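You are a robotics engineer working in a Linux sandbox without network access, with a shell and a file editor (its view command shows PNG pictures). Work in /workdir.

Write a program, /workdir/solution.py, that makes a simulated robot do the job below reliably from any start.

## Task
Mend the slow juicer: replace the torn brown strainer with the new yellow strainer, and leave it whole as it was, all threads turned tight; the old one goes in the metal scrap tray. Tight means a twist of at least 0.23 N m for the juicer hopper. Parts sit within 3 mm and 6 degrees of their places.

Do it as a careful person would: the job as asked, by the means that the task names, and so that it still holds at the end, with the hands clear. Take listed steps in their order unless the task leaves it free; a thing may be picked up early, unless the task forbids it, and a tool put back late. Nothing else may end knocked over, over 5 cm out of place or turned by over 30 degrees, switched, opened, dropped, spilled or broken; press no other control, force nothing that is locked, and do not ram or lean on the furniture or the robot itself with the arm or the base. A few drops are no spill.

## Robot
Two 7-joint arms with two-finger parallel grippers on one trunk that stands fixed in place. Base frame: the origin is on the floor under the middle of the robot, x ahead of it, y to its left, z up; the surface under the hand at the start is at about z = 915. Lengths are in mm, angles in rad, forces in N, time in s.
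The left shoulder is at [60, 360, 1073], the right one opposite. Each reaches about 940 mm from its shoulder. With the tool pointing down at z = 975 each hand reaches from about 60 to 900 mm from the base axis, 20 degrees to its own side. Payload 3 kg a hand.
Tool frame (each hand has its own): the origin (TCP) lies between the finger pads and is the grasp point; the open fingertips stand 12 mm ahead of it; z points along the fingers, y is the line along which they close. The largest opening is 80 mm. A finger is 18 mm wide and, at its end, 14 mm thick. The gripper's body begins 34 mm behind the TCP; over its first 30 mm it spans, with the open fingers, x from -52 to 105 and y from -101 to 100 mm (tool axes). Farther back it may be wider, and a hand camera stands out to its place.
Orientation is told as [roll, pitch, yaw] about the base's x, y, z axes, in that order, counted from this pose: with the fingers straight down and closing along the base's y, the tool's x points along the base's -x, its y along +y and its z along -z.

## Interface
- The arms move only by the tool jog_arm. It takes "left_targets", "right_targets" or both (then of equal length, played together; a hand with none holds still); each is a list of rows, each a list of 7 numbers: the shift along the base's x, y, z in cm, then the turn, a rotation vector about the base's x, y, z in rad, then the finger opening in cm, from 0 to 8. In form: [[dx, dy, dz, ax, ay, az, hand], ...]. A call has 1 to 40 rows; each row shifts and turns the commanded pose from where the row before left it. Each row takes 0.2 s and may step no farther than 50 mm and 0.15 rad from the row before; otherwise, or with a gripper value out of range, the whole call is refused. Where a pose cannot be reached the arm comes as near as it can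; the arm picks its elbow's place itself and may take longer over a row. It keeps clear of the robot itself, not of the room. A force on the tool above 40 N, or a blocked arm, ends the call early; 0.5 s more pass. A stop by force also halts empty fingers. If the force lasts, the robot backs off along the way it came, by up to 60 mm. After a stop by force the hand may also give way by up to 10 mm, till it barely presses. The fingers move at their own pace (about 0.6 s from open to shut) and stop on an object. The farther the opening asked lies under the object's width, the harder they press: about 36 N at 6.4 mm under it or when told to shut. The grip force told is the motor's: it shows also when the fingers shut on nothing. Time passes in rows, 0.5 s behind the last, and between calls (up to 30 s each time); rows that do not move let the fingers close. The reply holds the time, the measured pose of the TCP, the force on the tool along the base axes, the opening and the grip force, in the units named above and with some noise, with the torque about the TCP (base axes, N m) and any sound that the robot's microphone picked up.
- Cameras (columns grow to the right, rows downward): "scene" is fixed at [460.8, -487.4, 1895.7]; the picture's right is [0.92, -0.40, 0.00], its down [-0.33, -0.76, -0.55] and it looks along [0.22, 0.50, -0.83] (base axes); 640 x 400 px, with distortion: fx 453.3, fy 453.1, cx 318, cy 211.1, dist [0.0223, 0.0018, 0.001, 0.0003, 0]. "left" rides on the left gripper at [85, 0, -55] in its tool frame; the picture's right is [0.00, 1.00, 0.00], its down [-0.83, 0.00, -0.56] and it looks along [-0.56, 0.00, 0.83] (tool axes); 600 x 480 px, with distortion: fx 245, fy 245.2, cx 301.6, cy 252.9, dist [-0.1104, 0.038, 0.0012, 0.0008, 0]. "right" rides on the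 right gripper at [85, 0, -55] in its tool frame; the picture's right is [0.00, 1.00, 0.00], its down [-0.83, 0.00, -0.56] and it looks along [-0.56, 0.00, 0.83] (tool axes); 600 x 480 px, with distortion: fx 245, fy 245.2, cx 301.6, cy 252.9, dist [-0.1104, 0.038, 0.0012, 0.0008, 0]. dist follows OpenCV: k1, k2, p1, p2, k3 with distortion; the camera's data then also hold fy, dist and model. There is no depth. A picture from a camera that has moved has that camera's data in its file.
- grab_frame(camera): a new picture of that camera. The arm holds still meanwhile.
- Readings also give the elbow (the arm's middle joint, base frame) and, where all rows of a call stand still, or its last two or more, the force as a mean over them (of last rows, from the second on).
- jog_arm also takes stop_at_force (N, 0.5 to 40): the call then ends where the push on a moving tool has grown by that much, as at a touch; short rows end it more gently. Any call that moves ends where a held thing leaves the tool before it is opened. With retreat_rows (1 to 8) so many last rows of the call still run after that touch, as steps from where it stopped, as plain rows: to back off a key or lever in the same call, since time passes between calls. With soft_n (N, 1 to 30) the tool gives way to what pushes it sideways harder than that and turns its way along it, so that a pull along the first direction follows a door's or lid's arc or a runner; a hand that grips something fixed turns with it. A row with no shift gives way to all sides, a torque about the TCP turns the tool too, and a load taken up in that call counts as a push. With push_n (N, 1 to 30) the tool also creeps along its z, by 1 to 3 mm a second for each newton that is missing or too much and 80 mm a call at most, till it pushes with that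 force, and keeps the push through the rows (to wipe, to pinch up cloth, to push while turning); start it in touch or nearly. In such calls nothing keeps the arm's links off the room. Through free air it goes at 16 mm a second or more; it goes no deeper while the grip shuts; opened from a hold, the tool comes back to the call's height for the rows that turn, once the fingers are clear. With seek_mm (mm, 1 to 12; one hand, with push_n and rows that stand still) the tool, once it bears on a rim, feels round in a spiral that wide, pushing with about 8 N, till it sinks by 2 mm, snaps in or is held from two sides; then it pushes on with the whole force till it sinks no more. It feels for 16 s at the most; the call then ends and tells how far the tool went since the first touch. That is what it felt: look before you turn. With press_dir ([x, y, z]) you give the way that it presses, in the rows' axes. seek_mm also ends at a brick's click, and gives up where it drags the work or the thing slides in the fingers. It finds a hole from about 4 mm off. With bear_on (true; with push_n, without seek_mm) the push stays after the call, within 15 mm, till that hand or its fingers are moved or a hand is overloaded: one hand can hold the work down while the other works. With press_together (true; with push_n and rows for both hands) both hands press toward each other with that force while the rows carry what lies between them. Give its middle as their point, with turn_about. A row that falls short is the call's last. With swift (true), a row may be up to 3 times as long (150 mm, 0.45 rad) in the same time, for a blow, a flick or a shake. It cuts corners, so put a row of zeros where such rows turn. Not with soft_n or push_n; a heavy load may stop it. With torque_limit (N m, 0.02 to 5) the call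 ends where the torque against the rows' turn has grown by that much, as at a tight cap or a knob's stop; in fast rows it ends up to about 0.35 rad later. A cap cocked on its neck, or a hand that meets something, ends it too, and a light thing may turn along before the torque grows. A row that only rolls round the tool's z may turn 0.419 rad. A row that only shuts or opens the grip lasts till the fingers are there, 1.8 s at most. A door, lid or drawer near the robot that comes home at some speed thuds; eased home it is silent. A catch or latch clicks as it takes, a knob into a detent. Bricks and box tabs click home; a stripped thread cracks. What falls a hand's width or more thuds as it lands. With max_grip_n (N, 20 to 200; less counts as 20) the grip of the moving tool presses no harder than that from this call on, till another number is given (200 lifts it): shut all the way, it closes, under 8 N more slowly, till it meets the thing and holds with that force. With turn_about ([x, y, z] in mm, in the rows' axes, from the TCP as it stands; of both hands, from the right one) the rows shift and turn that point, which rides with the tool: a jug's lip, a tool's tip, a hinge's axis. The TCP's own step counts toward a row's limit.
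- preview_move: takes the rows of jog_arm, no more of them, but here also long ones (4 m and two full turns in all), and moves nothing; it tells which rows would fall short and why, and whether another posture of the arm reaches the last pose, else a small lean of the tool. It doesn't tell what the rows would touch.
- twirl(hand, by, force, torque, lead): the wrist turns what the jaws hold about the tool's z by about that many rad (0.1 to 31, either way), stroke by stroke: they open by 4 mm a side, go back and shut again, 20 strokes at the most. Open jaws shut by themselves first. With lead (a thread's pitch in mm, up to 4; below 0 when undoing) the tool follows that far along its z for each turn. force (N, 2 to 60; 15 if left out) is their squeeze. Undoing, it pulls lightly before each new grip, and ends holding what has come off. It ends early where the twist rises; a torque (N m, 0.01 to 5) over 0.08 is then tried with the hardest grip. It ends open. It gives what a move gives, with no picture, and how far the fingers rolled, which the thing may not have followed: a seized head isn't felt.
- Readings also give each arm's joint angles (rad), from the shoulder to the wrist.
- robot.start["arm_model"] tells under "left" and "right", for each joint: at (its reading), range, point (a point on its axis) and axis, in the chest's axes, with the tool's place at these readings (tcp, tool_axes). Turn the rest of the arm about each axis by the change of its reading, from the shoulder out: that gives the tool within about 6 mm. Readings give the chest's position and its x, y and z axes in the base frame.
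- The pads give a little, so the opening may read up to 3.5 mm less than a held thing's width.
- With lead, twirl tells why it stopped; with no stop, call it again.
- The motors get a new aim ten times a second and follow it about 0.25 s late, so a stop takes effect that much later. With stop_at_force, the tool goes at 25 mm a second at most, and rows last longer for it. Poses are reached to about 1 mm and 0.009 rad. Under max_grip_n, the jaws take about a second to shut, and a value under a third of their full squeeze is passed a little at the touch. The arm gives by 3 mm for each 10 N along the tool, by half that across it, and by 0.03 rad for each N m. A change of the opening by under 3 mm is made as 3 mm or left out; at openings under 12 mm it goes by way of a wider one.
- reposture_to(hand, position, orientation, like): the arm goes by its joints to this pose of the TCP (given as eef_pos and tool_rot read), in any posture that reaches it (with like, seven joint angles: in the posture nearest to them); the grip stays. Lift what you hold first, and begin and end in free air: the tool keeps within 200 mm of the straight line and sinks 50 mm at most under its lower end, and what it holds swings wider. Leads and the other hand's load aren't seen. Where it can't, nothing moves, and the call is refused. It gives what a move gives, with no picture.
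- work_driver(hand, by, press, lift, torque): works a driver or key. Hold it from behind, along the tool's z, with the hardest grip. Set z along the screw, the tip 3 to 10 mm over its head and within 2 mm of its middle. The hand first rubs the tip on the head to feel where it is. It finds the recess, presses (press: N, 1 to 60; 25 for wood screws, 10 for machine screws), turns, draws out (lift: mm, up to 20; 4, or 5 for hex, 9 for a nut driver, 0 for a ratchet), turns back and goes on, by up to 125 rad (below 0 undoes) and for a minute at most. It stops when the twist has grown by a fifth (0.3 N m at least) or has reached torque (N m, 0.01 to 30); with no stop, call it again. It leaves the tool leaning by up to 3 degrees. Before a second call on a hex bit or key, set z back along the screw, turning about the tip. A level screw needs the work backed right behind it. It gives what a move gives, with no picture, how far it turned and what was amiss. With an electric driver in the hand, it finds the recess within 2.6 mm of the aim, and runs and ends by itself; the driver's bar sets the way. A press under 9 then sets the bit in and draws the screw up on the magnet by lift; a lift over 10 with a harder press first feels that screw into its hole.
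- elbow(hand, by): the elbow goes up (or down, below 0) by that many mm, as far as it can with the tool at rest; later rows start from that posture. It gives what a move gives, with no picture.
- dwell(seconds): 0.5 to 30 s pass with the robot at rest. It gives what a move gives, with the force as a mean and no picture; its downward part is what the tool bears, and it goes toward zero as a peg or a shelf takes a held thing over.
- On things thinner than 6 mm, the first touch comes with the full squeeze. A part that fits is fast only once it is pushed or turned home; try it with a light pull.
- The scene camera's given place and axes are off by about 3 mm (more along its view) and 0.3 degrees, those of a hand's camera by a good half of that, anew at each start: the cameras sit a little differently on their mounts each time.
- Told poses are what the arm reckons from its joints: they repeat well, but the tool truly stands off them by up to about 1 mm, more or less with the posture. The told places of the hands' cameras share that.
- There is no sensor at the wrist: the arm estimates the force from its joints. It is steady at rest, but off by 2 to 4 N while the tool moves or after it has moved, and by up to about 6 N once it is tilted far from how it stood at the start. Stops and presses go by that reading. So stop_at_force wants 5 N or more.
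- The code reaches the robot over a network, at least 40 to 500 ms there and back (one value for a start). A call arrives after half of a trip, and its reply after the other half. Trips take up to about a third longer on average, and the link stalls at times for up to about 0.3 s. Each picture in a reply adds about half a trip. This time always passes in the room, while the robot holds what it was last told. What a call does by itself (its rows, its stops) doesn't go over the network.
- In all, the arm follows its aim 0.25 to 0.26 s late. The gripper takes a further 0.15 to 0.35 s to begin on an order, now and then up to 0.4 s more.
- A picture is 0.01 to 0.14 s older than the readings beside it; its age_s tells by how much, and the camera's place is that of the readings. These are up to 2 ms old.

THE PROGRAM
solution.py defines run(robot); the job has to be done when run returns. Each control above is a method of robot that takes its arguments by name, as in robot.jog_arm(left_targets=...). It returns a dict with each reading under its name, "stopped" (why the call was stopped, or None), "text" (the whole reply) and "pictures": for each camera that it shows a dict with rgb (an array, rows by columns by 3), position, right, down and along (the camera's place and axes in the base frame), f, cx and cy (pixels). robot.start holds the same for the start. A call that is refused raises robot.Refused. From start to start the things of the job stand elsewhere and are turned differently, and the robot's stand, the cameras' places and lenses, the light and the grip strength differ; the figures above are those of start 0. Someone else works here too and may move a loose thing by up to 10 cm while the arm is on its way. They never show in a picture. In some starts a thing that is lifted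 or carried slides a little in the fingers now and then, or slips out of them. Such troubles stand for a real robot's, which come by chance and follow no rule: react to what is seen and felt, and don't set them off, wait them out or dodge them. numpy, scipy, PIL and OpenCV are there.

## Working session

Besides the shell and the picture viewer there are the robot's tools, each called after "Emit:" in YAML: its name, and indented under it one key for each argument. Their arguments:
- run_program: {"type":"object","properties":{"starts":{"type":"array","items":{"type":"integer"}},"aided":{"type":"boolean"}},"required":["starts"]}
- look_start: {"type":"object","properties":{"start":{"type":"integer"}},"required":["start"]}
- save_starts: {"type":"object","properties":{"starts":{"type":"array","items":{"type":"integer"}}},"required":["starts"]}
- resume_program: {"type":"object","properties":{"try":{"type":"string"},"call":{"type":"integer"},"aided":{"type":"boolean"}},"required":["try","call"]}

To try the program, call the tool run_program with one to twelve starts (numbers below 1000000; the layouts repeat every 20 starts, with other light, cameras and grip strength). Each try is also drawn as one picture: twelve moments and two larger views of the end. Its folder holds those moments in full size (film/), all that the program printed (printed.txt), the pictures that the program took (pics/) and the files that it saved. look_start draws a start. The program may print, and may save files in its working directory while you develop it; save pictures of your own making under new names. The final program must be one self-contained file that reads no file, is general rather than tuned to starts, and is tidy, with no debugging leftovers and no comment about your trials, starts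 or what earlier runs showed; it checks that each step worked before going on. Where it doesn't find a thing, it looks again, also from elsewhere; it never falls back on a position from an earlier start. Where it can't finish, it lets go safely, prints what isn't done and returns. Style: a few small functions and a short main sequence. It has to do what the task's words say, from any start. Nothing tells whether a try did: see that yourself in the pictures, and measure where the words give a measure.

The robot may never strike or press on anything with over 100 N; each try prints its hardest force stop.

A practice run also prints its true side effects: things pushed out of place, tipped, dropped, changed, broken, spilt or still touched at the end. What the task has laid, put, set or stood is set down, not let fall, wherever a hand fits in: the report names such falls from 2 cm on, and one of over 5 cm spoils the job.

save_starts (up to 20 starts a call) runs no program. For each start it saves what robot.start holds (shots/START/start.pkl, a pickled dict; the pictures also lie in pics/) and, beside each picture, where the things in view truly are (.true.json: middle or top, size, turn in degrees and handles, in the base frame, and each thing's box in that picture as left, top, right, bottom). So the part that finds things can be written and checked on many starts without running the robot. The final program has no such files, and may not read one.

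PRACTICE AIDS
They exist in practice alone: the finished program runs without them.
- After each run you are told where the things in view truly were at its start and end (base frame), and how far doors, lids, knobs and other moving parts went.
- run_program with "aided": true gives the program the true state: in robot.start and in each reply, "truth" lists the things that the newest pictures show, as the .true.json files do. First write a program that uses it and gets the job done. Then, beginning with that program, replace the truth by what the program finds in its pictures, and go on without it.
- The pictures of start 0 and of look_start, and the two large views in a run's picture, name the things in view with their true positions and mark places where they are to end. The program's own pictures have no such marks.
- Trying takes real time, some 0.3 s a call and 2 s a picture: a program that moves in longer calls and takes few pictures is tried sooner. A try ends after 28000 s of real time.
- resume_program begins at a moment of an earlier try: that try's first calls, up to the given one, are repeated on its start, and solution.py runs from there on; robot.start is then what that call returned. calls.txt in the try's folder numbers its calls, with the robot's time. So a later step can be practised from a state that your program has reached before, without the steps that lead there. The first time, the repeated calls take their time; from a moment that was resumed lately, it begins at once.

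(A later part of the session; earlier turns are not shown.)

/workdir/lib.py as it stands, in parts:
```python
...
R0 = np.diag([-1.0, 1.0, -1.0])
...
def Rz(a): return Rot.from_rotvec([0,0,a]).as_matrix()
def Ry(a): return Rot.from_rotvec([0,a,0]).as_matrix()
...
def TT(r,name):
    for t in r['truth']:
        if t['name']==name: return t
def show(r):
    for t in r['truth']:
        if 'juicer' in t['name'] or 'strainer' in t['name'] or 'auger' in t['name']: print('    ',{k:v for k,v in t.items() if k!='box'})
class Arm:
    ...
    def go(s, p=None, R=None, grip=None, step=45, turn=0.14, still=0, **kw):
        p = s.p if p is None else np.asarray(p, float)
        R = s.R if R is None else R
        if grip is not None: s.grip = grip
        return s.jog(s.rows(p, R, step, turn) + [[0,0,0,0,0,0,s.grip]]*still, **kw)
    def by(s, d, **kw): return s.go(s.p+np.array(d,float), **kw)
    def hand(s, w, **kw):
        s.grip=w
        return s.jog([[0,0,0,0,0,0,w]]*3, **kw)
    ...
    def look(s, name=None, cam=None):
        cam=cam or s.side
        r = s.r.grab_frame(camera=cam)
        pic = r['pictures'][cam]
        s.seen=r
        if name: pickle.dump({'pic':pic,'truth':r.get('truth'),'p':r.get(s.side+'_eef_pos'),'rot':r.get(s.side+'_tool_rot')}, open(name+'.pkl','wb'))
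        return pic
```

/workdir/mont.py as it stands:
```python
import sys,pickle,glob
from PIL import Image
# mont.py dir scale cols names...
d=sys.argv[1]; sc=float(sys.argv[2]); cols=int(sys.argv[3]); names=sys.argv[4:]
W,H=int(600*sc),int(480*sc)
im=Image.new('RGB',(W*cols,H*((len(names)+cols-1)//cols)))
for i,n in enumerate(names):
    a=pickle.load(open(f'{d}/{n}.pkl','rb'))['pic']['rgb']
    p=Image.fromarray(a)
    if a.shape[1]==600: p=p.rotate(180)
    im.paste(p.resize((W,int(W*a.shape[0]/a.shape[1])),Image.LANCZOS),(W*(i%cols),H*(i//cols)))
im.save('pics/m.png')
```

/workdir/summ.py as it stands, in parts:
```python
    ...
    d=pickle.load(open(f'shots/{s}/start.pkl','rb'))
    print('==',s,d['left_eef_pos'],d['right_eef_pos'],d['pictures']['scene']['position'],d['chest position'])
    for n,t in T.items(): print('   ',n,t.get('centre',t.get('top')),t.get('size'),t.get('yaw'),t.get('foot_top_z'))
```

Emit:
resume_program:
  try: "runs/004_start0"
  call: 46
  aided: true

```text
start 0: the program ran to its end; ended at 92 s after 27 calls; force stops 1, the hardest at 101 N; side effects: juicer auger is still touched; picture: runs/005_start0/film.png
truly, at the start (base frame, mm): slow juicer middle [605.0, 88.0, 1017.0], turned -73.0 degrees; new yellow strainer middle [564.0, 348.0, 960.0], turned -91.0 degrees; juicer pusher middle [605.0, 89.0, 1180.0], turned -73.0 degrees; juicer hopper middle [605.0, 89.0, 1152.0], turned -73.0 degrees; torn brown strainer middle [605.0, 89.0, 1082.0], turned -73.0 degrees; scrap tray top [569.0, -218.0, 919.0], turned -122.0 degrees; small white board middle [564.0, 348.0, 919.0], turned -91.0 degrees; orange t-shirt middle [573.0, 569.0, 947.0], its own corners (two of the hem, then the upper outer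 ends) [[494.0, 565.0, 916.0], [566.0, 573.0, 916.0], [622.0, 471.0, 916.0], [518.0, 646.0, 916.0]], the middle of its top edge [657.0, 546.0, 920.0], 20% lying open
truly, at the end (base frame, mm): slow juicer middle [605.0, 88.0, 1017.0], turned -73.0 degrees; new yellow strainer middle [564.0, 348.0, 960.0], turned -91.0 degrees; juicer auger middle [604.0, 89.0, 1181.0], turned -73.0 degrees; juicer pusher middle [734.0, 289.0, 955.0], turned -73.0 degrees; juicer hopper middle [719.0, 179.0, 1000.0], turned 135.0 degrees; torn brown strainer middle [604.0, 89.0, 1082.0], turned -73.0 degrees; scrap tray top [569.0, -218.0, 919.0], turned -122.0 degrees; metal scrap tray middle [569.0, -218.0, 929.0], turned -122.0 degrees; small white board middle [564.0, 348.0, 919.0], turned -91.0 degrees
truly, parts that move: salad spinner crank turns from 0 (shut) to 360 (open) degrees: -0 at the start, -0 to -0 on the way, -0 at the end; salad spinner lid turns from 0 (shut) to 100 (open) degrees: -0 at the start, -0 to -0 on the way, -0 at the end; salad spinner basket turns from 0 (shut) to 90 (open) degrees: 0 at the start, 0 to 0 on the way, 0 at the end
8.9, 1200.0] r=[-0.005, 0.019, -0.003] F=[0.7, -0.4, -1.4] T=[0.15, 0.18, 0.0] w=80.0 g=0.0 j7=0.258 stop=None
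   >> ['stops so far: 1, the hardest at 101 N']
l t=78.1 p=[625.2, 89.1, 1169.8] r=[0.002, 0.396, -0.002] F=[0.8, 0.2, 0.4] T=[0.24, 0.37, -0.05] w=80.0 g=0.0 j7=0.271 stop=None
   >> ['stops so far: 1, the hardest at 101 N']
l t=79.4 p=[606.4, 89.3, 1299.4] r=[-0.003, 0.009, 0.004] F=[1.6, -0.7, 0.1] T=[-0.03, 0.09, 0.09] w=80.0 g=0.1 j7=0.34 stop=None
   >> ['stops so far: 1, the hardest at 101 N']
r t=80.7 p=[604.6, -11.4, 1180.8] r=[-0.004, -0.399, 1.569] F=[-1.0, -0.6, -1.1] T=[0.03, 0.21, 0.02] w=80.0 g=0.0 j7=-1.192 stop=None
   >> ['stops so far: 1, the hardest at 101 N']
r t=82.2 p=[604.7, -171.0, 1250.3] r=[0.002, -0.504, 1.574] F=[0.1, -0.1, -1.7] T=[0.24, 0.22, 0.0] w=80.0 g=0.0 j7=-1.48 stop=None
   >> ['stops so far: 1, the hardest at 101 N']
l t=84.3 p=[605.0, 89.1, 1161.2] r=[-0.005, 0.003, 0.002] F=[3.0, -2.2, 1.1] T=[0.41, 0.27, -0.15] w=40.1 g=0.1 j7=0.375 stop=None
   >> ['stops so far: 1, the hardest at 101 N']
l t=86.7 p=[604.9, 89.3, 1119.9] r=[-0.005, 0.003, 0.002] F=[1.0, 0.8, 0.5] T=[0.0, 0.18, -0.04] w=40.1 g=0.0 j7=0.37 stop=None
   >> ['stops so far: 1, the hardest at 101 N']
l t=88.7 p=[605.0, 89.1, 1119.8] r=[-0.005, 0.003, 0.002] F=[1.8, 1.0, 0.8] T=[-0.03, 0.26, -0.02] w=17.3 g=28.7 j7=0.37 stop=None
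   >> ['stops so far: 1, the hardest at 101 N']
l t=91.7 p=[604.4, 89.0, 1209.1] r=[-0.005, 0.003, 0.002] F=[0.4, -1.1, -1.1] T=[0.1, 0.11, -0.06] w=17.3 g=29.5 j7=0.382 stop=None
   >> ['stops so far: 1, the hardest at 101 N']
     {'name': 'slow juicer', 'centre': [605.0, 88.0, 1017.0], 'size': [229.0, 156.0, 205.0], 'yaw': -73.0, 'tilt': 0, 'foot_top_z': [915.0, 1120.0]}
     {'name': 'new yellow strainer', 'centre': [564.0, 348.0, 960.0], 'size': [100.0, 100.0, 72.0], 'yaw': -91.0, 'tilt': 0, 'foot_top_z': [924.0, 996.0]}
     {'name': 'juicer auger', 'centre': [604.0, 89.0, 1181.0], 'size': [60.0, 60.0, 72.0], 'yaw': -73.0, 'tilt': 0, 'foot_top_z': [1145.0, 1218.0]}
     {'name': 'juicer pusher', 'centre': [734.0, 289.0, 955.0], 'size': [56.0, 56.0, 80.0], 'yaw': -73.0, 'tilt': 0, 'foot_top_z': [915.0, 995.0]}
     {'name': 'juicer hopper', 'centre': [719.0, 179.0, 1000.0], 'size': [147.0, 147.0, 85.0], 'yaw': 135.0, 'tilt': 59, 'foot_top_z': [889.0, 1110.0]}
     {'name': 'torn brown strainer', 'centre': [604.0, 89.0, 1082.0], 'size': [100.0, 100.0, 72.0], 'yaw': -73.0, 'tilt': 0, 'foot_top_z': [1046.0, 1118.0]}
```

```bash
cd /workdir; grep -v "^     {" runs/005_start0/printed.txt | grep -v "stops so far: 1, the hardest at 101 N'\]$" | head -14;  python3 mont.py runs/005_start0 1.1 3 d0 d1 d2 d4 d5 d7
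```

```text
l t=60.0 p=[604.9, 89.1, 1256.5] r=[0.002, 0.001, -1.697] F=[2.6, 0.6, -1.4] T=[0.13, 0.23, 0.01] w=54.0 g=36.3 j7=-1.325 stop=None
l t=63.2 p=[605.2, 88.5, 1256.3] r=[0.005, -0.002, 0.0] F=[3.1, 0.9, -0.4] T=[0.04, 0.4, -0.18] w=54.0 g=35.8 j7=0.326 stop=None
l t=65.3 p=[711.7, 130.0, 1258.3] r=[0.0, -0.004, 0.005] F=[2.3, -0.7, -1.1] T=[0.16, 0.21, -0.07] w=54.0 g=36.4 j7=0.246 stop=None
l t=67.5 p=[761.3, 149.0, 1048.0] r=[-0.002, 0.025, -0.004] F=[1.8, 0.7, -2.2] T=[0.14, -0.01, 0.23] w=53.4 g=33.5 j7=0.066 stop=stopped in row 7 (left hand): the force on the tool passed its limit at 101 N (the readings are from after the stop); the commanded pose is now the measured one
   >> ['stops so far: 1, the hardest at 101 N', 'stopped in row 7 (left hand): the force on the tool passed its limit at 101 N (the readings are from after the stop); the commanded pose is now the measured one']
l t=68.9 p=[761.3, 148.6, 1043.9] r=[-0.005, 0.018, -0.006] F=[3.1, 0.7, -1.3] T=[0.17, 0.17, -0.03] w=53.4 g=33.2 j7=0.063 stop=stopped in row 4 (left hand): the force on the tool changed by as much as was asked; the commanded pose now lies on the row's line, as far along as the tool got
   >> ['stops so far: 1, the hardest at 101 N', "stopped in row 4 (left hand): the force on the tool changed by as much as was asked; the commanded pose now lies on the row's line, as far along as the tool got"]
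l t=70.4 p=[760.8, 148.7, 1044.4] r=[-0.007, 0.021, -0.007] F=[2.7, 1.0, 1.3] T=[0.01, 0.22, -0.03] w=80.0 g=0.1 j7=0.061 stop=None
l t=72.1 p=[764.6, 148.4, 1170.3] r=[-0.002, 0.016, -0.005] F=[1.9, 0.0, -0.5] T=[0.03, 0.26, 0.07] w=80.0 g=0.0 j7=0.194 stop=None
l t=73.9 p=[605.4, 90.5, 1259.0] r=[-0.004, 0.016, -0.002] F=[0.6, -1.0, 1.0] T=[0.17, 0.07, -0.14] w=80.0 g=0.1 j7=0.356 stop=None
l t=75.0 p=[605.3, 88.2, 1179.8] r=[-0.005, 0.019, -0.003] F=[3.1, -0.7, 2.8] T=[0.15, 0.37, 0.07] w=80.0 g=0.0 j7=0.358 stop=None
l t=76.1 p=[664.2, 88.9, 1200.0] r=[-0.005, 0.019, -0.003] F=[0.7, -0.4, -1.4] T=[0.15, 0.18, 0.0] w=80.0 g=0.0 j7=0.258 stop=None
l t=78.1 p=[625.2, 89.1, 1169.8] r=[0.002, 0.396, -0.002] F=[0.8, 0.2, 0.4] T=[0.24, 0.37, -0.05] w=80.0 g=0.0 j7=0.271 stop=None
l t=79.4 p=[606.4, 89.3, 1299.4] r=[-0.003, 0.009, 0.004] F=[1.6, -0.7, 0.1] T=[-0.03, 0.09, 0.09] w=80.0 g=0.1 j7=0.34 stop=None
```

View /workdir/pics/m.png

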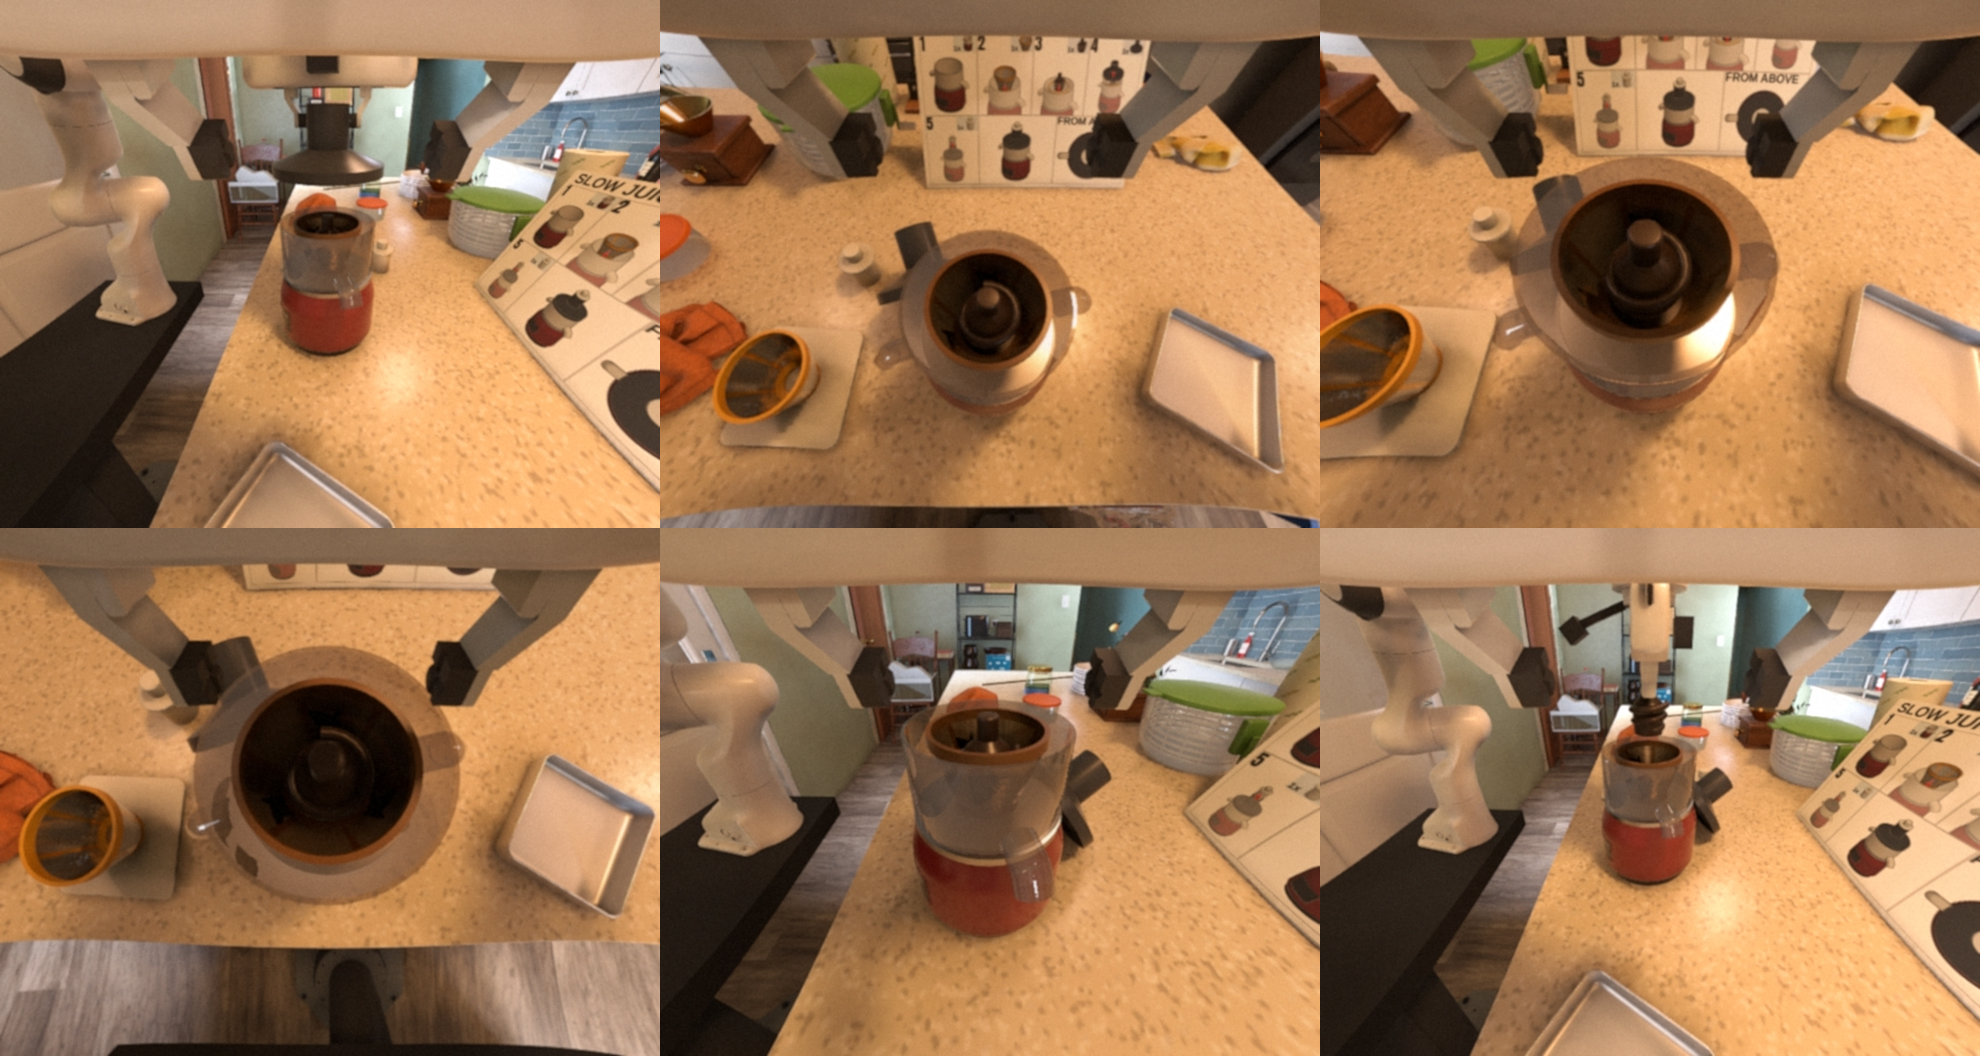

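```bash
cd /workdir; cat > vis.py <<'E'
import numpy as np, cv2, pickle
def K_of(p): return np.array([[p['f'],0,p['cx']],[0,p['fy'],p['cy']],[0,0,1]])
def axes(p): return np.array([p['right'],p['down'],p['along']],float)
def project(p,X):
    X=np.asarray(X,float); q=(X-p['position'])@axes(p).T
    z=np.maximum(q[...,2],1e-3); x=q[...,0]/z; y=q[...,1]/z
    k1,k2,p1,p2,k3=p['dist']; r2=x*x+y*y
    g=1+r2*(k1+r2*(k2+r2*k3))
    u=x*g+2*p1*x*y+p2*(r2+2*x*x); v=y*g+p1*(r2+2*y*y)+2*p2*x*y
    return np.stack([p['f']*u+p['cx'],p['fy']*v+p['cy']],-1)
def rays(p,uv):
    n=cv2.undistortPointsIter(np.asarray(uv,float).reshape(-1,1,2),K_of(p),np.asarray(p['dist'],float),None,None,(3,30,1e-8)).reshape(-1,2)
    d=np.c_[n,np.ones(len(n))]@axes(p); return d/np.linalg.norm(d,axis=1,keepdims=True)
def sample(p,X):
    uv=project(p,X).astype(np.float32)
    return cv2.remap(p['rgb'],uv[...,0],uv[...,1],cv2.INTER_CUBIC)
def plane(p,c,z,half,res):
    g=np.arange(-half,half,res)
    X,Y=np.meshgrid(c[0]-g,c[1]-g,indexing='ij')
    return sample(p,np.stack([X,Y,np.full_like(X,z)],-1))
def vplane(p,c,half,z0,z1,res):
    d=np.array(c[:2])-p['position'][:2]; d/=np.linalg.norm(d); s=np.array([d[1],-d[0]])
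    Z,S=np.meshgrid(np.arange(z1,z0,-res),np.arange(-half,half,res),indexing='ij')
    return sample(p,np.stack([c[0]+s[0]*S,c[1]+s[1]*S,Z],-1))
def load(f): return pickle.load(open(f,'rb'))['pic']
def gamma(im,g=0.6): return (255*(im/255.)**g).astype(np.uint8)
def save(ims,cols=None,f='pics/m.png'):
    cols=cols or len(ims)
    h=max(i.shape[0] for i in ims); w=max(i.shape[1] for i in ims)
    rows=(len(ims)+cols-1)//cols
    o=np.zeros((h*rows,w*cols,3),np.uint8)
    for k,i in enumerate(ims): o[h*(k//cols):h*(k//cols)+i.shape[0],w*(k%cols):w*(k%cols)+i.shape[1]]=i if i.ndim==3 else i[...,None]
    cv2.imwrite(f,o[...,::-1])
def ticks(im,half,res):
    im=im.copy(); c=int(half/res)
    for r in range(-half,half+1,10):
        k=c+int(r/res)
        cv2.line(im,(k,c-(12 if r%50==0 else 5)),(k,c+(12 if r%50==0 else 5)),(0,255,0),1); cv2.line(im,(c-(12 if r%50==0 else 5),k),(c+(12 if r%50==0 else 5),k),(0,255,0),1)
    return im
def vticks(im,half,z0,z1,res):
    im=im.copy()
    for z in range(int(z0//10*10+10),int(z1),10):
        k=int((z1-z)/res); cv2.putText(im,str(z),(2,k+4),0,0.4,(0,255,0))
        for r in range(-half//10*10+10,half,10): cv2.circle(im,(int((r+half)/res),k),2 if r==0 else 1,(0,255,0),-1)
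    return im
E
python3 -c "
from vis import *
a=ticks(gamma(plane(load('runs/005_start0/d4.pkl'),(605,89),1119,90,0.2)),90,0.2)
b=ticks(gamma(plane(load('runs/002_start0/s2.pkl'),(564,348),996,90,0.2)),90,0.2)
save([a,b])
"
```

```text
(no output)
```

View /workdir/pics/m.png

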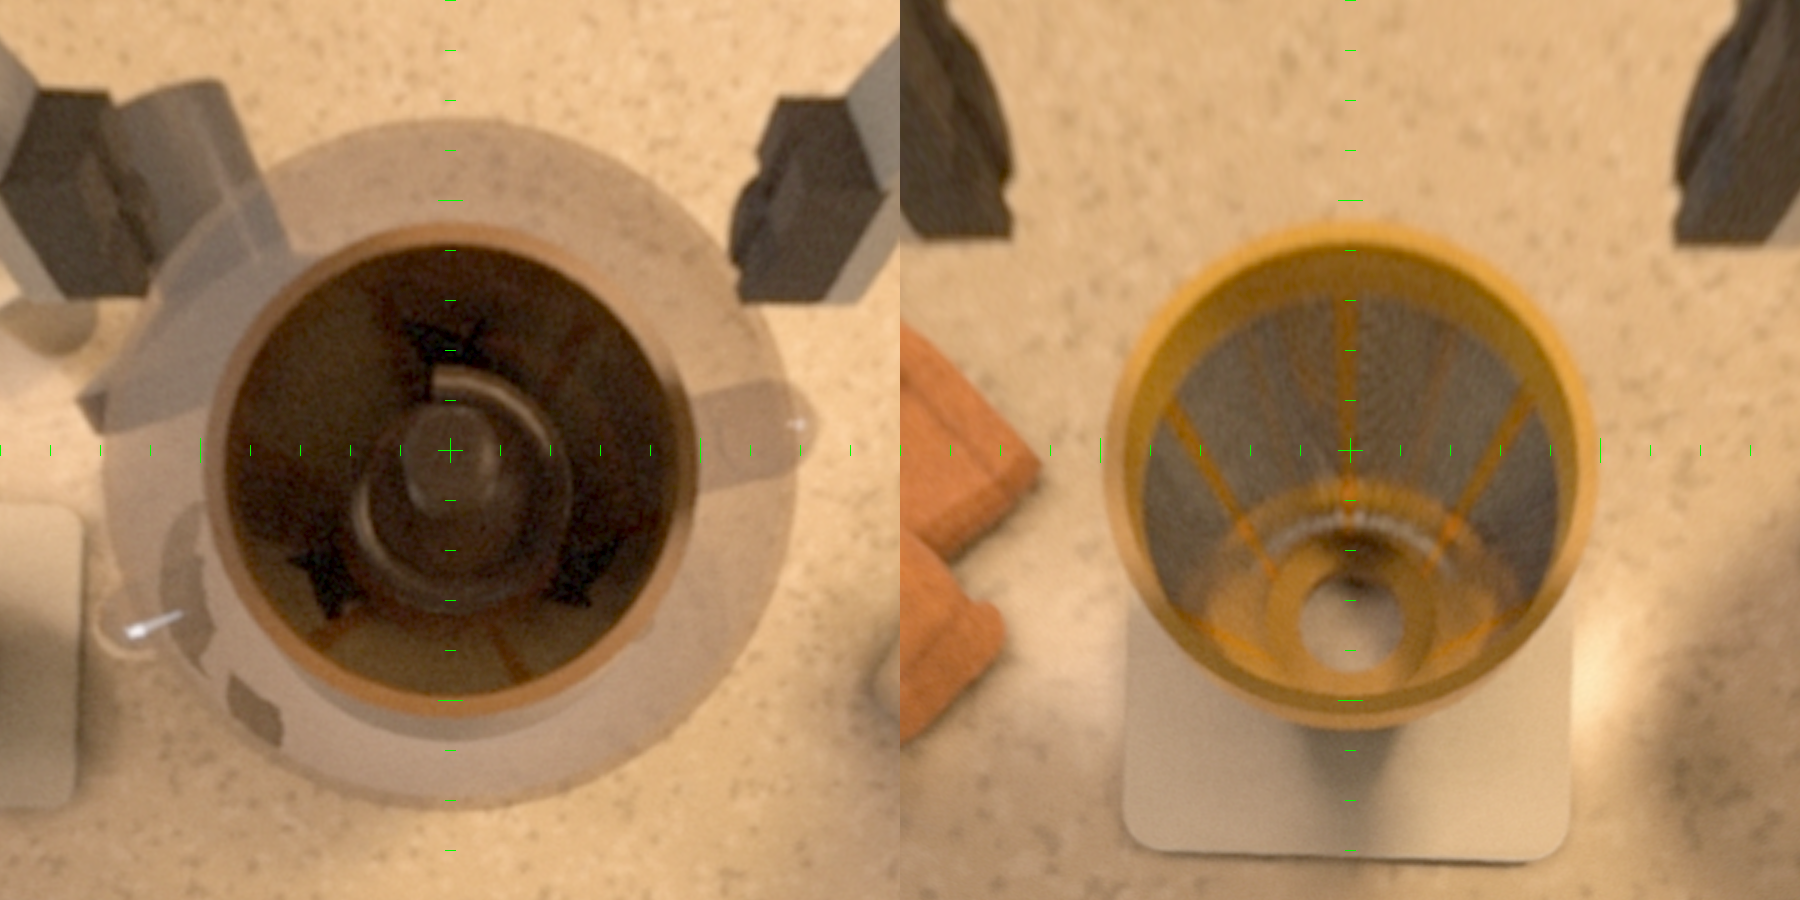

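```bash
cd /workdir; cat lib.py > solution.py; cat >> solution.py <<'E'
def run(robot):
    L, Rr = Arm(robot,'left'), Arm(robot,'right')
    c=np.array([605,89.])
    L.grip=0
    L.by([0,0,35],step=15,still=3)
    L.go(R=R0)
    Rr.go([c[0],c[1]-130,1130], Rz(np.pi/2)@Ry(-0.9)@R0,still=2)
    Rr.look('e0'); show(Rr.seen)
    Rr.go([c[0],c[1]-260,1250], Rz(np.pi/2)@Ry(-0.5)@R0)
    L.go([570,360,1215]); L.go([570,360,1140]); L.go([765,420,1140])
    L.go([790,410,1140])
    L.go([790,410,1000],still=3)
    L.by([0,0,-30],step=3,stop_at_force=6)
    L.hand(8)
    L.by([0,0,140])
    L.go([600,300,1200])
    L.go([*c,1200],grip=4)
    L.go([*c,1140])
    L.go([*c,1119],step=5,stop_at_force=8)
    L.hand(0,max_grip_n=30)
    L.look('e1')
    L.by([0,0,90],step=10,still=3)
    Rr.go([c[0],c[1]-80,1165], Rz(np.pi/2)@Ry(-0.9)@R0,still=2)
    Rr.look('e2'); show(Rr.seen)
    Rr.go([c[0],c[1]-260,1250], Rz(np.pi/2)@Ry(-0.5)@R0)
    L.go([640,200,1205]); L.go([720,200,1160]); L.go([780,180,1140])
    L.go([780,180,990],still=3)
    L.by([0,0,-30],step=3,stop_at_force=6)
    L.hand(4)
    L.by([0,0,50]); L.look('e3'); show(L.seen)
    L.go([760,200,1160]);L.go([640,200,1205]); 
    L.go([c[0]+20,c[1],1170],Ry(0.4)@R0,still=2); L.look('e4')
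    L.go([c[0],c[1]+47,1160],R0,grip=1.2,still=2)
    L.go([c[0],c[1]+47,1136],R0,still=2); L.look('e5')
    L.go([c[0],c[1]+47,1116],step=3,stop_at_force=8); L.look('e6')
    L.hand(0,max_grip_n=30); L.look('e7'); show(L.seen)
    L.by([0,0,15],step=3,stop_at_force=15)
    L.by([0,0,85],step=10,still=3); L.look('e8'); show(L.seen)
    Rr.go([c[0],c[1]-110,1165], Rz(np.pi/2)@Ry(-0.9)@R0,still=2)
    Rr.look('e9'); show(Rr.seen)
    L.by([0,200,0])
    Rr.go([c[0],c[1]-100,1200], Rz(np.pi/2)@Ry(-0.4)@R0,still=2)
    Rr.go([c[0],c[1]+10,1165], Rz(np.pi/2)@Ry(0.2)@R0,still=2)
    Rr.look('e10')
    Rr.go([c[0],c[1]-10,1150], Rz(np.pi/2)@R0,still=2)
    Rr.look('e11')
E
```

```text
(no output)
```

Emit:
resume_program:
  try: "runs/004_start0"
  call: 46
  aided: true

```text
start 0: the program ran to its end; ended at 129 s after 53 calls; force stops 0; side effects: none; picture: runs/006_start0/film.png
truly, at the start (base frame, mm): slow juicer middle [605.0, 88.0, 1017.0], turned -73.0 degrees; new yellow strainer middle [564.0, 348.0, 960.0], turned -91.0 degrees; juicer pusher middle [605.0, 89.0, 1180.0], turned -73.0 degrees; juicer hopper middle [605.0, 89.0, 1152.0], turned -73.0 degrees; torn brown strainer middle [605.0, 89.0, 1082.0], turned -73.0 degrees; scrap tray top [569.0, -218.0, 919.0], turned -122.0 degrees; small white board middle [564.0, 348.0, 919.0], turned -91.0 degrees; orange t-shirt middle [573.0, 569.0, 947.0], its own corners (two of the hem, then the upper outer ends) [[494.0, 565.0, 916.0], [566.0, 573.0, 916.0], [622.0, 471.0, 916.0], [518.0, 646.0, 916.0]], the middle of its top edge [657.0, 546.0, 920.0], 20% lying open
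truly, at the end (base frame, mm): slow juicer middle [605.0, 88.0, 1017.0], turned -73.0 degrees; new yellow strainer middle [564.0, 348.0, 960.0], turned -91.0 degrees; juicer auger middle [781.0, 181.0, 951.0], turned -73.0 degrees; juicer pusher middle [734.0, 289.0, 955.0], turned -73.0 degrees; juicer hopper middle [790.0, 411.0, 957.0], turned 144.0 degrees; torn brown strainer middle [605.0, 89.0, 1082.0], turned -73.0 degrees; scrap tray top [569.0, -218.0, 919.0], turned -122.0 degrees; small white board middle [564.0, 348.0, 919.0], turned -91.0 degrees; orange t-shirt middle [573.0, 569.0, 947.0], its own corners (two of the hem, then the upper outer ends) [[494.0, 565.0, 916.0], [566.0, 573.0, 916.0], [622.0, 471.0, 916.0], [518.0, 646.0, 916.0]], the middle of its top edge [657.0, 546.0, 920.0], 20% lying open; metal scrap tray middle [569.0, -218.0, 929.0], turned -122.0 degrees; lid middle [765.0, 660.0, 971.0], turned -90.0 degrees
truly, parts that move: salad spinner lid turns from 0 (shut) to 100 (open) degrees: -0 at the start, -0 to -0 on the way, -0 at the end; salad spinner basket turns from 0 (shut) to 90 (open) degrees: 0 at the start, 0 to 0 on the way, 0 at the end; hand coffee mill crank turns from 0 (shut) to 360 (open) degrees: 0 at the start, 0 to 0 on the way, 0 at the end; salad spinner crank turns from 0 (shut) to 360 (open) degrees: -0 at the start, -0 to -0 on the way, -0 at the end
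14.5 j7=0.291 stop=None
     {'name': 'slow juicer', 'centre': [605.0, 88.0, 1017.0], 'size': [229.0, 156.0, 205.0], 'yaw': -73.0, 'tilt': 0, 'foot_top_z': [915.0, 1120.0]}
     {'name': 'new yellow strainer', 'centre': [564.0, 348.0, 960.0], 'size': [100.0, 100.0, 72.0], 'yaw': -91.0, 'tilt': 0, 'foot_top_z': [924.0, 996.0]}
     {'name': 'juicer auger', 'centre': [781.0, 181.0, 951.0], 'size': [60.0, 60.0, 72.0], 'yaw': -73.0, 'tilt': 0, 'foot_top_z': [915.0, 987.0]}
     {'name': 'juicer pusher', 'centre': [734.0, 289.0, 955.0], 'size': [56.0, 56.0, 80.0], 'yaw': -73.0, 'tilt': 0, 'foot_top_z': [915.0, 995.0]}
     {'name': 'juicer hopper', 'centre': [790.0, 411.0, 957.0], 'size': [147.0, 147.0, 85.0], 'yaw': 144.0, 'tilt': 0, 'foot_top_z': [915.0, 1000.0]}
     {'name': 'torn brown strainer', 'centre': [605.0, 89.0, 1082.0], 'size': [100.0, 100.0, 72.0], 'yaw': -73.0, 'tilt': 0, 'foot_top_z': [1046.0, 1118.0]}
r t=121.2 p=[606.0, -20.3, 1165.5] r=[0.002, -0.897, 1.569] F=[-3.3, -1.3, -1.1] T=[0.41, 0.01, -0.16] w=80.0 g=0.2 j7=-1.681 stop=None
     {'name': 'slow juicer', 'centre': [605.0, 88.0, 1017.0], 'size': [229.0, 156.0, 205.0], 'yaw': -73.0, 'tilt': 0, 'foot_top_z': [915.0, 1120.0]}
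     {'name': 'new yellow strainer', 'centre': [564.0, 348.0, 960.0], 'size': [100.0, 100.0, 72.0], 'yaw': -91.0, 'tilt': 0, 'foot_top_z': [924.0, 996.0]}
     {'name': 'juicer auger', 'centre': [781.0, 181.0, 951.0], 'size': [60.0, 60.0, 72.0], 'yaw': -73.0, 'tilt': 0, 'foot_top_z': [915.0, 987.0]}
     {'name': 'juicer pusher', 'centre': [734.0, 289.0, 955.0], 'size': [56.0, 56.0, 80.0], 'yaw': -73.0, 'tilt': 0, 'foot_top_z': [915.0, 995.0]}
     {'name': 'juicer hopper', 'centre': [790.0, 411.0, 957.0], 'size': [147.0, 147.0, 85.0], 'yaw': 144.0, 'tilt': 0, 'foot_top_z': [915.0, 1000.0]}
     {'name': 'torn brown strainer', 'centre': [605.0, 89.0, 1082.0], 'size': [100.0, 100.0, 72.0], 'yaw': -73.0, 'tilt': 0, 'foot_top_z': [1046.0, 1118.0]}
l t=122.9 p=[605.4, 336.6, 1231.0] r=[-0.003, 0.001, 0.002] F=[1.5, -0.2, 0.0] T=[0.09, 0.11, 0.13] w=0.0 g=14.5 j7=0.131 stop=None
r t=124.7 p=[604.5, -11.0, 1199.4] r=[0.005, -0.401, 1.571] F=[-0.4, 0.2, -0.3] T=[0.06, -0.01, 0.01] w=80.0 g=0.1 j7=-1.185 stop=None
r t=126.8 p=[605.3, 97.8, 1165.3] r=[-0.002, 0.195, 1.573] F=[1.4, 0.0, 0.8] T=[-0.04, 0.07, -0.1] w=80.0 g=0.0 j7=-0.852 stop=None
r t=128.5 p=[605.1, 79.9, 1150.1] r=[-0.002, 0.003, 1.569] F=[2.1, 0.2, 0.3] T=[-0.13, 0.17, -0.09] w=80.0 g=0.1 j7=-0.845 stop=None
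```

```bash
cd /workdir; grep -v "^     {" runs/006_start0/printed.txt | cut -c1-170 | sed -n '9,12p;15,19p;24,40p';  python3 mont.py runs/006_start0 1.1 3 e0 e2 e3 e5 e6 e7; cat runs/006_start0/calls.txt | tr '\n' ';'
```

```text
l t=73.4 p=[789.1, 410.4, 999.7] r=[0.0, -0.007, 0.006] F=[1.2, 0.2, 0.3] T=[0.09, 0.17, -0.04] w=54.0 g=36.0 j7=-0.37 stop=None
l t=75.6 p=[789.1, 410.4, 983.6] r=[0.0, -0.003, 0.005] F=[3.5, -0.5, -0.5] T=[0.23, 0.44, 0.06] w=54.0 g=36.2 j7=-0.374 stop=stopped in row 8 (left hand): the force on t
   >> ["stopped in row 8 (left hand): the force on the tool changed by as much as was asked; the commanded pose now lies on the row's line, as far along as the tool got"]
l t=77.0 p=[789.1, 410.4, 983.6] r=[0.0, -0.003, 0.005] F=[3.2, -0.5, -0.4] T=[0.23, 0.38, 0.06] w=80.0 g=0.1 j7=-0.374 stop=None
l t=81.7 p=[604.7, 90.3, 1199.8] r=[0.007, -0.005, 0.007] F=[2.4, -1.3, 0.5] T=[0.18, 0.25, -0.01] w=40.1 g=0.0 j7=0.319 stop=None
l t=82.7 p=[605.1, 89.6, 1140.2] r=[0.003, -0.005, 0.005] F=[2.5, -0.1, 2.0] T=[0.09, 0.36, 0.1] w=40.1 g=0.2 j7=0.314 stop=None
l t=84.2 p=[605.2, 87.5, 1119.1] r=[0.003, -0.005, 0.005] F=[1.8, -2.5, 3.3] T=[0.37, 0.14, -0.01] w=40.1 g=0.1 j7=0.311 stop=None
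l t=86.2 p=[604.9, 88.4, 1119.9] r=[0.004, -0.007, 0.006] F=[2.6, -0.3, 2.4] T=[0.13, 0.15, -0.02] w=17.3 g=28.8 j7=0.311 stop=None
l t=89.3 p=[605.4, 88.2, 1209.4] r=[0.005, -0.005, 0.005] F=[0.5, 0.7, -3.2] T=[-0.07, 0.22, -0.24] w=17.3 g=29.0 j7=0.321 stop=None
l t=96.2 p=[779.6, 179.8, 1140.8] r=[-0.002, -0.002, 0.0] F=[1.9, -0.1, 0.8] T=[0.11, 0.15, -0.01] w=17.3 g=28.5 j7=0.061 stop=None
l t=98.2 p=[780.6, 180.4, 989.1] r=[0.0, -0.003, 0.002] F=[0.6, -1.7, -1.4] T=[0.31, -0.06, 0.02] w=17.3 g=28.4 j7=-0.03 stop=None
l t=99.9 p=[781.3, 180.3, 978.4] r=[0.0, -0.003, 0.002] F=[2.2, 0.2, 3.0] T=[-0.02, 0.0, 0.09] w=17.3 g=28.1 j7=-0.033 stop=stopped in row 6 (left hand): the force on the
   >> ["stopped in row 6 (left hand): the force on the tool changed by as much as was asked; the commanded pose now lies on the row's line, as far along as the tool got"]
l t=101.5 p=[781.3, 180.3, 978.4] r=[0.0, -0.003, 0.002] F=[2.1, 1.1, 2.2] T=[-0.06, 0.04, 0.1] w=40.3 g=0.1 j7=-0.033 stop=None
l t=102.4 p=[781.0, 180.3, 1028.1] r=[0.0, -0.003, 0.002] F=[1.5, 0.0, -0.6] T=[0.02, 0.25, 0.01] w=40.3 g=0.1 j7=-0.007 stop=None
l t=103.9 p=[759.4, 200.3, 1160.4] r=[0.0, -0.005, 0.002] F=[2.5, -0.1, 1.7] T=[0.11, 0.16, -0.08] w=40.3 g=0.2 j7=0.012 stop=None
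l t=105.8 p=[641.3, 198.6, 1205.1] r=[0.0, -0.004, 0.002] F=[3.1, 0.1, 0.2] T=[0.06, 0.43, 0.03] w=40.3 g=0.1 j7=0.133 stop=None
l t=108.2 p=[623.8, 90.1, 1169.4] r=[0.0, 0.403, 0.002] F=[1.8, 0.5, 0.1] T=[-0.06, 0.27, 0.03] w=40.3 g=0.0 j7=0.223 stop=None
l t=109.8 p=[605.0, 135.3, 1160.8] r=[0.004, -0.003, -0.004] F=[1.7, -2.0, 1.3] T=[0.27, 0.11, -0.03] w=12.5 g=0.0 j7=0.288 stop=None
l t=111.0 p=[605.6, 136.7, 1136.1] r=[0.0, 0.002, 0.003] F=[1.8, -1.7, 2.7] T=[0.29, 0.22, 0.08] w=12.5 g=0.0 j7=0.283 stop=None
l t=112.5 p=[605.4, 136.4, 1131.9] r=[0.0, 0.002, 0.003] F=[0.9, -0.5, 0.9] T=[0.2, 0.14, 0.0] w=12.5 g=0.1 j7=0.283 stop=stopped in row 4 (left hand): the force on the t
   >> ["stopped in row 4 (left hand): the force on the tool changed by as much as was asked; the commanded pose now lies on the row's line, as far along as the tool got"]
l t=114.7 p=[605.5, 136.5, 1131.9] r=[0.0, 0.002, 0.003] F=[0.9, -0.4, 0.6] T=[0.2, 0.14, 0.01] w=0.0 g=14.8 j7=0.281 stop=None
l t=116.4 p=[605.5, 136.2, 1147.1] r=[0.0, 0.002, 0.003] F=[1.5, 0.6, 0.1] T=[0.16, 0.07, -0.19] w=0.0 g=14.3 j7=0.29 stop=None
l t=119.4 p=[605.0, 136.5, 1231.3] r=[0.0, 0.002, 0.003] F=[1.8, -0.8, -1.3] T=[0.15, 0.34, -0.04] w=0.0 g=14.5 j7=0.291 stop=None
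r t=121.2 p=[606.0, -20.3, 1165.5] r=[0.002, -0.897, 1.569] F=[-3.3, -1.3, -1.1] T=[0.41, 0.01, -0.16] w=80.0 g=0.2 j7=-1.681 stop=None
1 3.1 s jog_arm;2 4.4 s jog_arm;3 4.5 s grab_frame;4 6.5 s jog_arm;5 7.5 s jog_arm;6 9.6 s jog_arm;7 9.7 s grab_frame;8 12.1 s jog_arm;9 12.2 s grab_frame;10 14.1 s jog_arm;11 17.0 s jog_arm;12 18.8 s jog_arm;13 20.4 s jog_arm;14 21.6 s jog_arm;15 21.6 s grab_frame;16 23.7 s jog_arm;17 25.8 s jog_arm;18 25.9 s grab_frame;19 27.1 s jog_arm;20 29.1 s jog_arm;21 29.2 s grab_frame;22 30.8 s jog_arm;23 30.9 s grab_frame;24 32.5 s jog_arm;25 32.6 s grab_frame;26 34.2 s jog_arm;27 34.2 s grab_frame;28 35.8 s jog_arm;29 35.9 s grab_frame;30 37.5 s jog_arm;31 37.6 s grab_frame;32 39.5 s jog_arm;33 39.6 s grab_frame;34 41.2 s dwell;35 43.0 s jog_arm;36 43.1 s grab_frame;37 44.7 s jog_arm;38 45.6 s jog_arm;39 48.8 s jog_arm;40 52.4 s jog_arm;41 54.1 s jog_arm;42 54.2 s grab_frame;43 55.8 s jog_arm;44 55.9 s grab_frame;45 57.7 s jog_arm;46 57.7 s grab_frame;47 59.6 s jog_arm;48 62.7 s jog_arm;49 64.5 s jog_arm;50 64.6 s grab_frame;51 66.0 s jog_arm;52 67.9 s jog_arm;53 68.9 s jog_arm;54 70.5 s jog_arm;55 71.5 s jog_arm;56 73.4 s jog_arm;57 75.6 s jog_arm;58 77.0 s jog_arm;59 78.4 s jog_arm;60 80.1 s jog_arm;61 81.7 s jog_arm;62 82.7 s jog_arm;63 84.2 s jog_arm;64 86.2 s jog_arm;65 86.2 s grab_frame;66 89.3 s jog_arm;67 91.2 s jog_arm;68 91.3 s grab_frame;69 92.9 s jog_arm;70 94.1 s jog_arm;71 95.2 s jog_arm;72 96.2 s jog_arm;73 98.2 s jog_arm;74 99.9 s jog_arm;75 101.5 s jog_arm;76 102.4 s jog_arm;77 102.5 s grab_frame;78 103.9 s jog_arm;79 105.8 s jog_arm;80 108.2 s jog_arm;81 108.2 s grab_frame;82 109.8 s jog_arm;83 111.0 s jog_arm;84 111.1 s grab_frame;85 112.5 s jog_arm;86 112.5 s grab_frame;87 114.7 s jog_arm;88 114.8 s grab_frame;89 116.4 s jog_arm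;90 119.4 s jog_arm;91 119.4 s grab_frame;92 121.2 s jog_arm;93 121.3 s grab_frame;94 122.9 s jog_arm;95 124.7 s jog_arm;96 126.8 s jog_arm;97 126.9 s grab_frame;98 128.5 s jog_arm;99 128.5 s grab_frame;
```

View /workdir/pics/m.png

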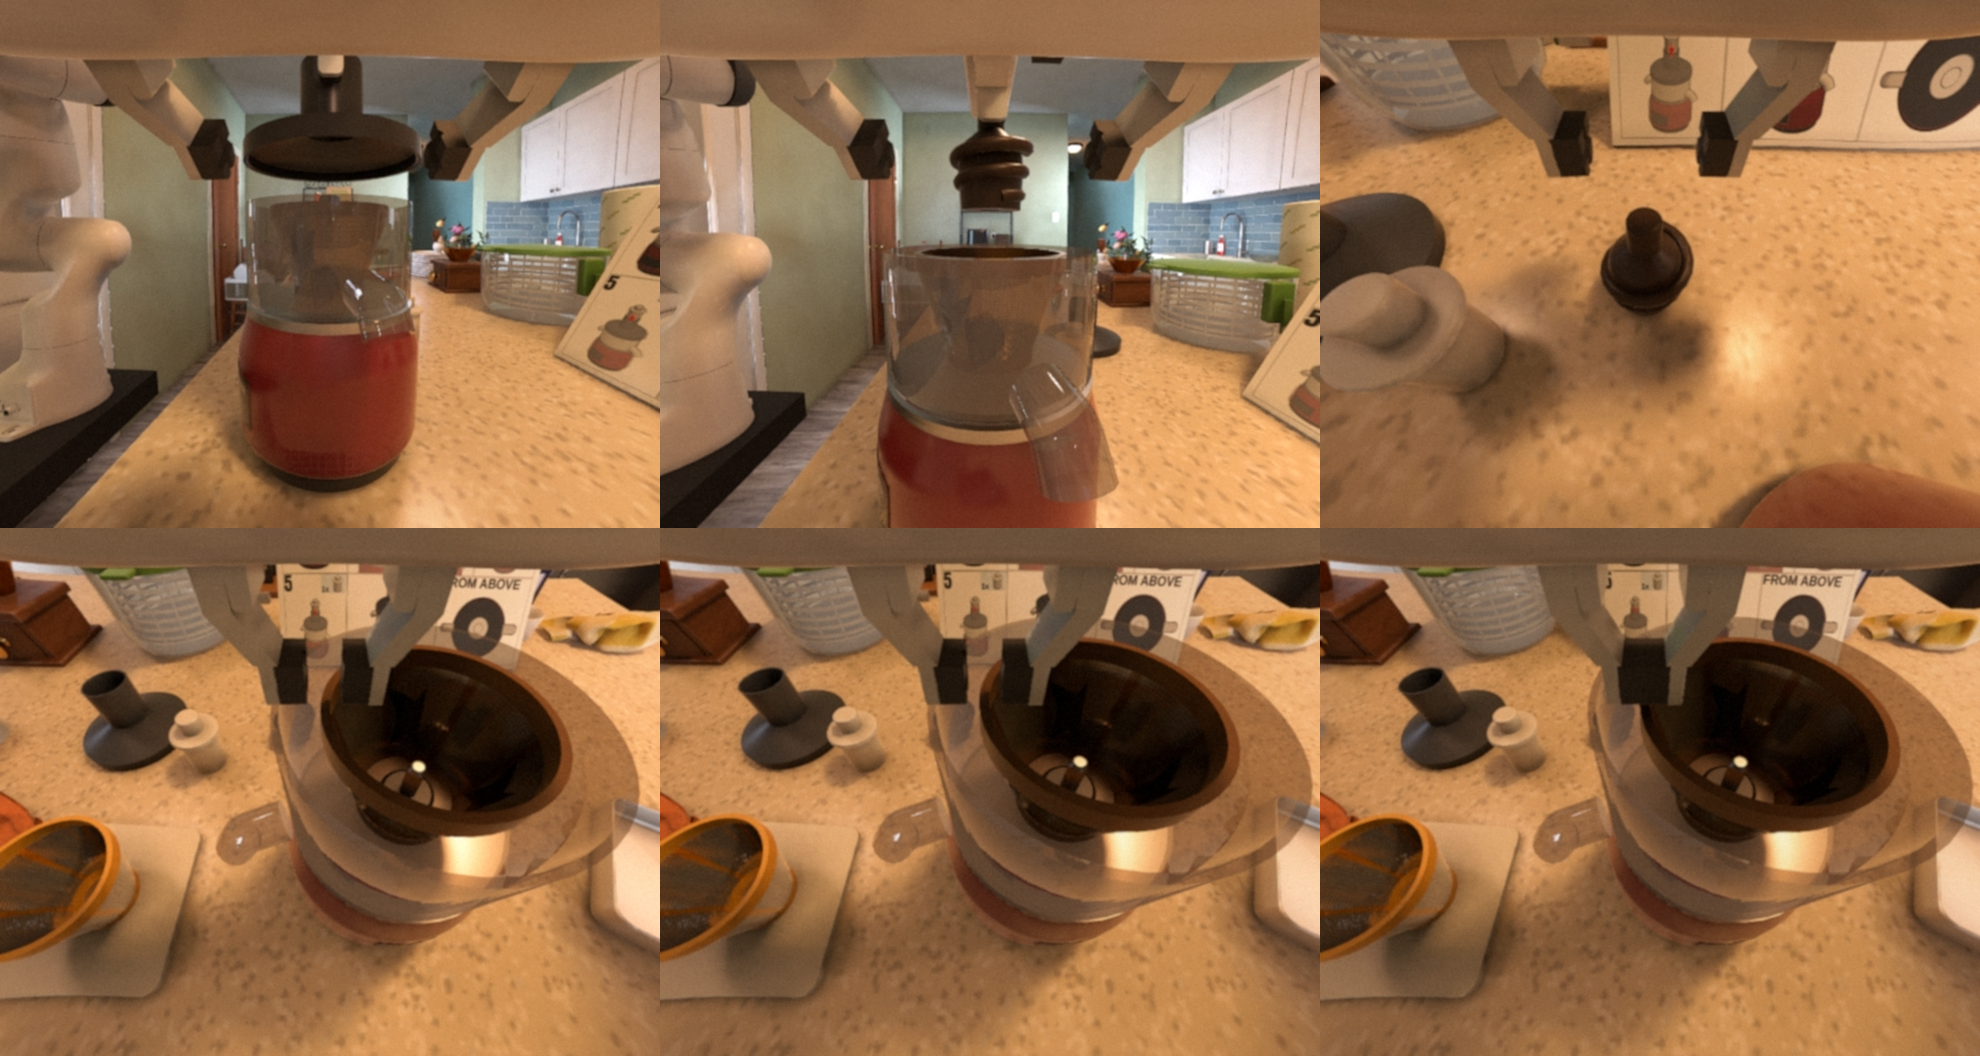

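```bash
cd /workdir; cat lib.py > solution.py; cat >> solution.py <<'E'
def st(r,n='torn brown strainer'):
    t=TT(r,n); print('   ',n,t and (t['centre'],t['yaw'],t['tilt'],t['foot_top_z']))
def run(robot):
    L, Rr = Arm(robot,'left'), Arm(robot,'right')
    c=np.array([605,89.])
    L.go([c[0],c[1],1150],R0,grip=4.5,still=2)
    L.go([c[0],c[1],1120],step=3,stop_at_force=8); L.look('f0')
    L.hand(5.4); L.hand(5.8); L.hand(6.2); L.look(); st(L.seen)
    L.hand(6.6); L.look(); st(L.seen)
    L.hand(8); L.look('f1'); st(L.seen)
    L.by([0,0,15],step=3,stop_at_force=15);L.look(); st(L.seen)
    L.by([0,0,85],step=10,still=3); L.look('f2'); st(L.seen)
    Rr.go([c[0],c[1]-110,1165], Rz(np.pi/2)@Ry(-0.9)@R0,still=2)
    Rr.look('f3'); st(Rr.seen)
    L.by([0,200,0]); L.look(); st(L.seen)
    Rr.go([c[0],c[1]-100,1200], Rz(np.pi/2)@Ry(-0.4)@R0,still=2)
    Rr.go([c[0],c[1]+10,1165], Rz(np.pi/2)@Ry(0.2)@R0,still=2)
    Rr.look('f4')
    Rr.go([c[0],c[1]-10,1150], Rz(np.pi/2)@R0,still=2)
    Rr.look('f5')
    L.look(); st(L.seen)
E
```

```text
(no output)
```

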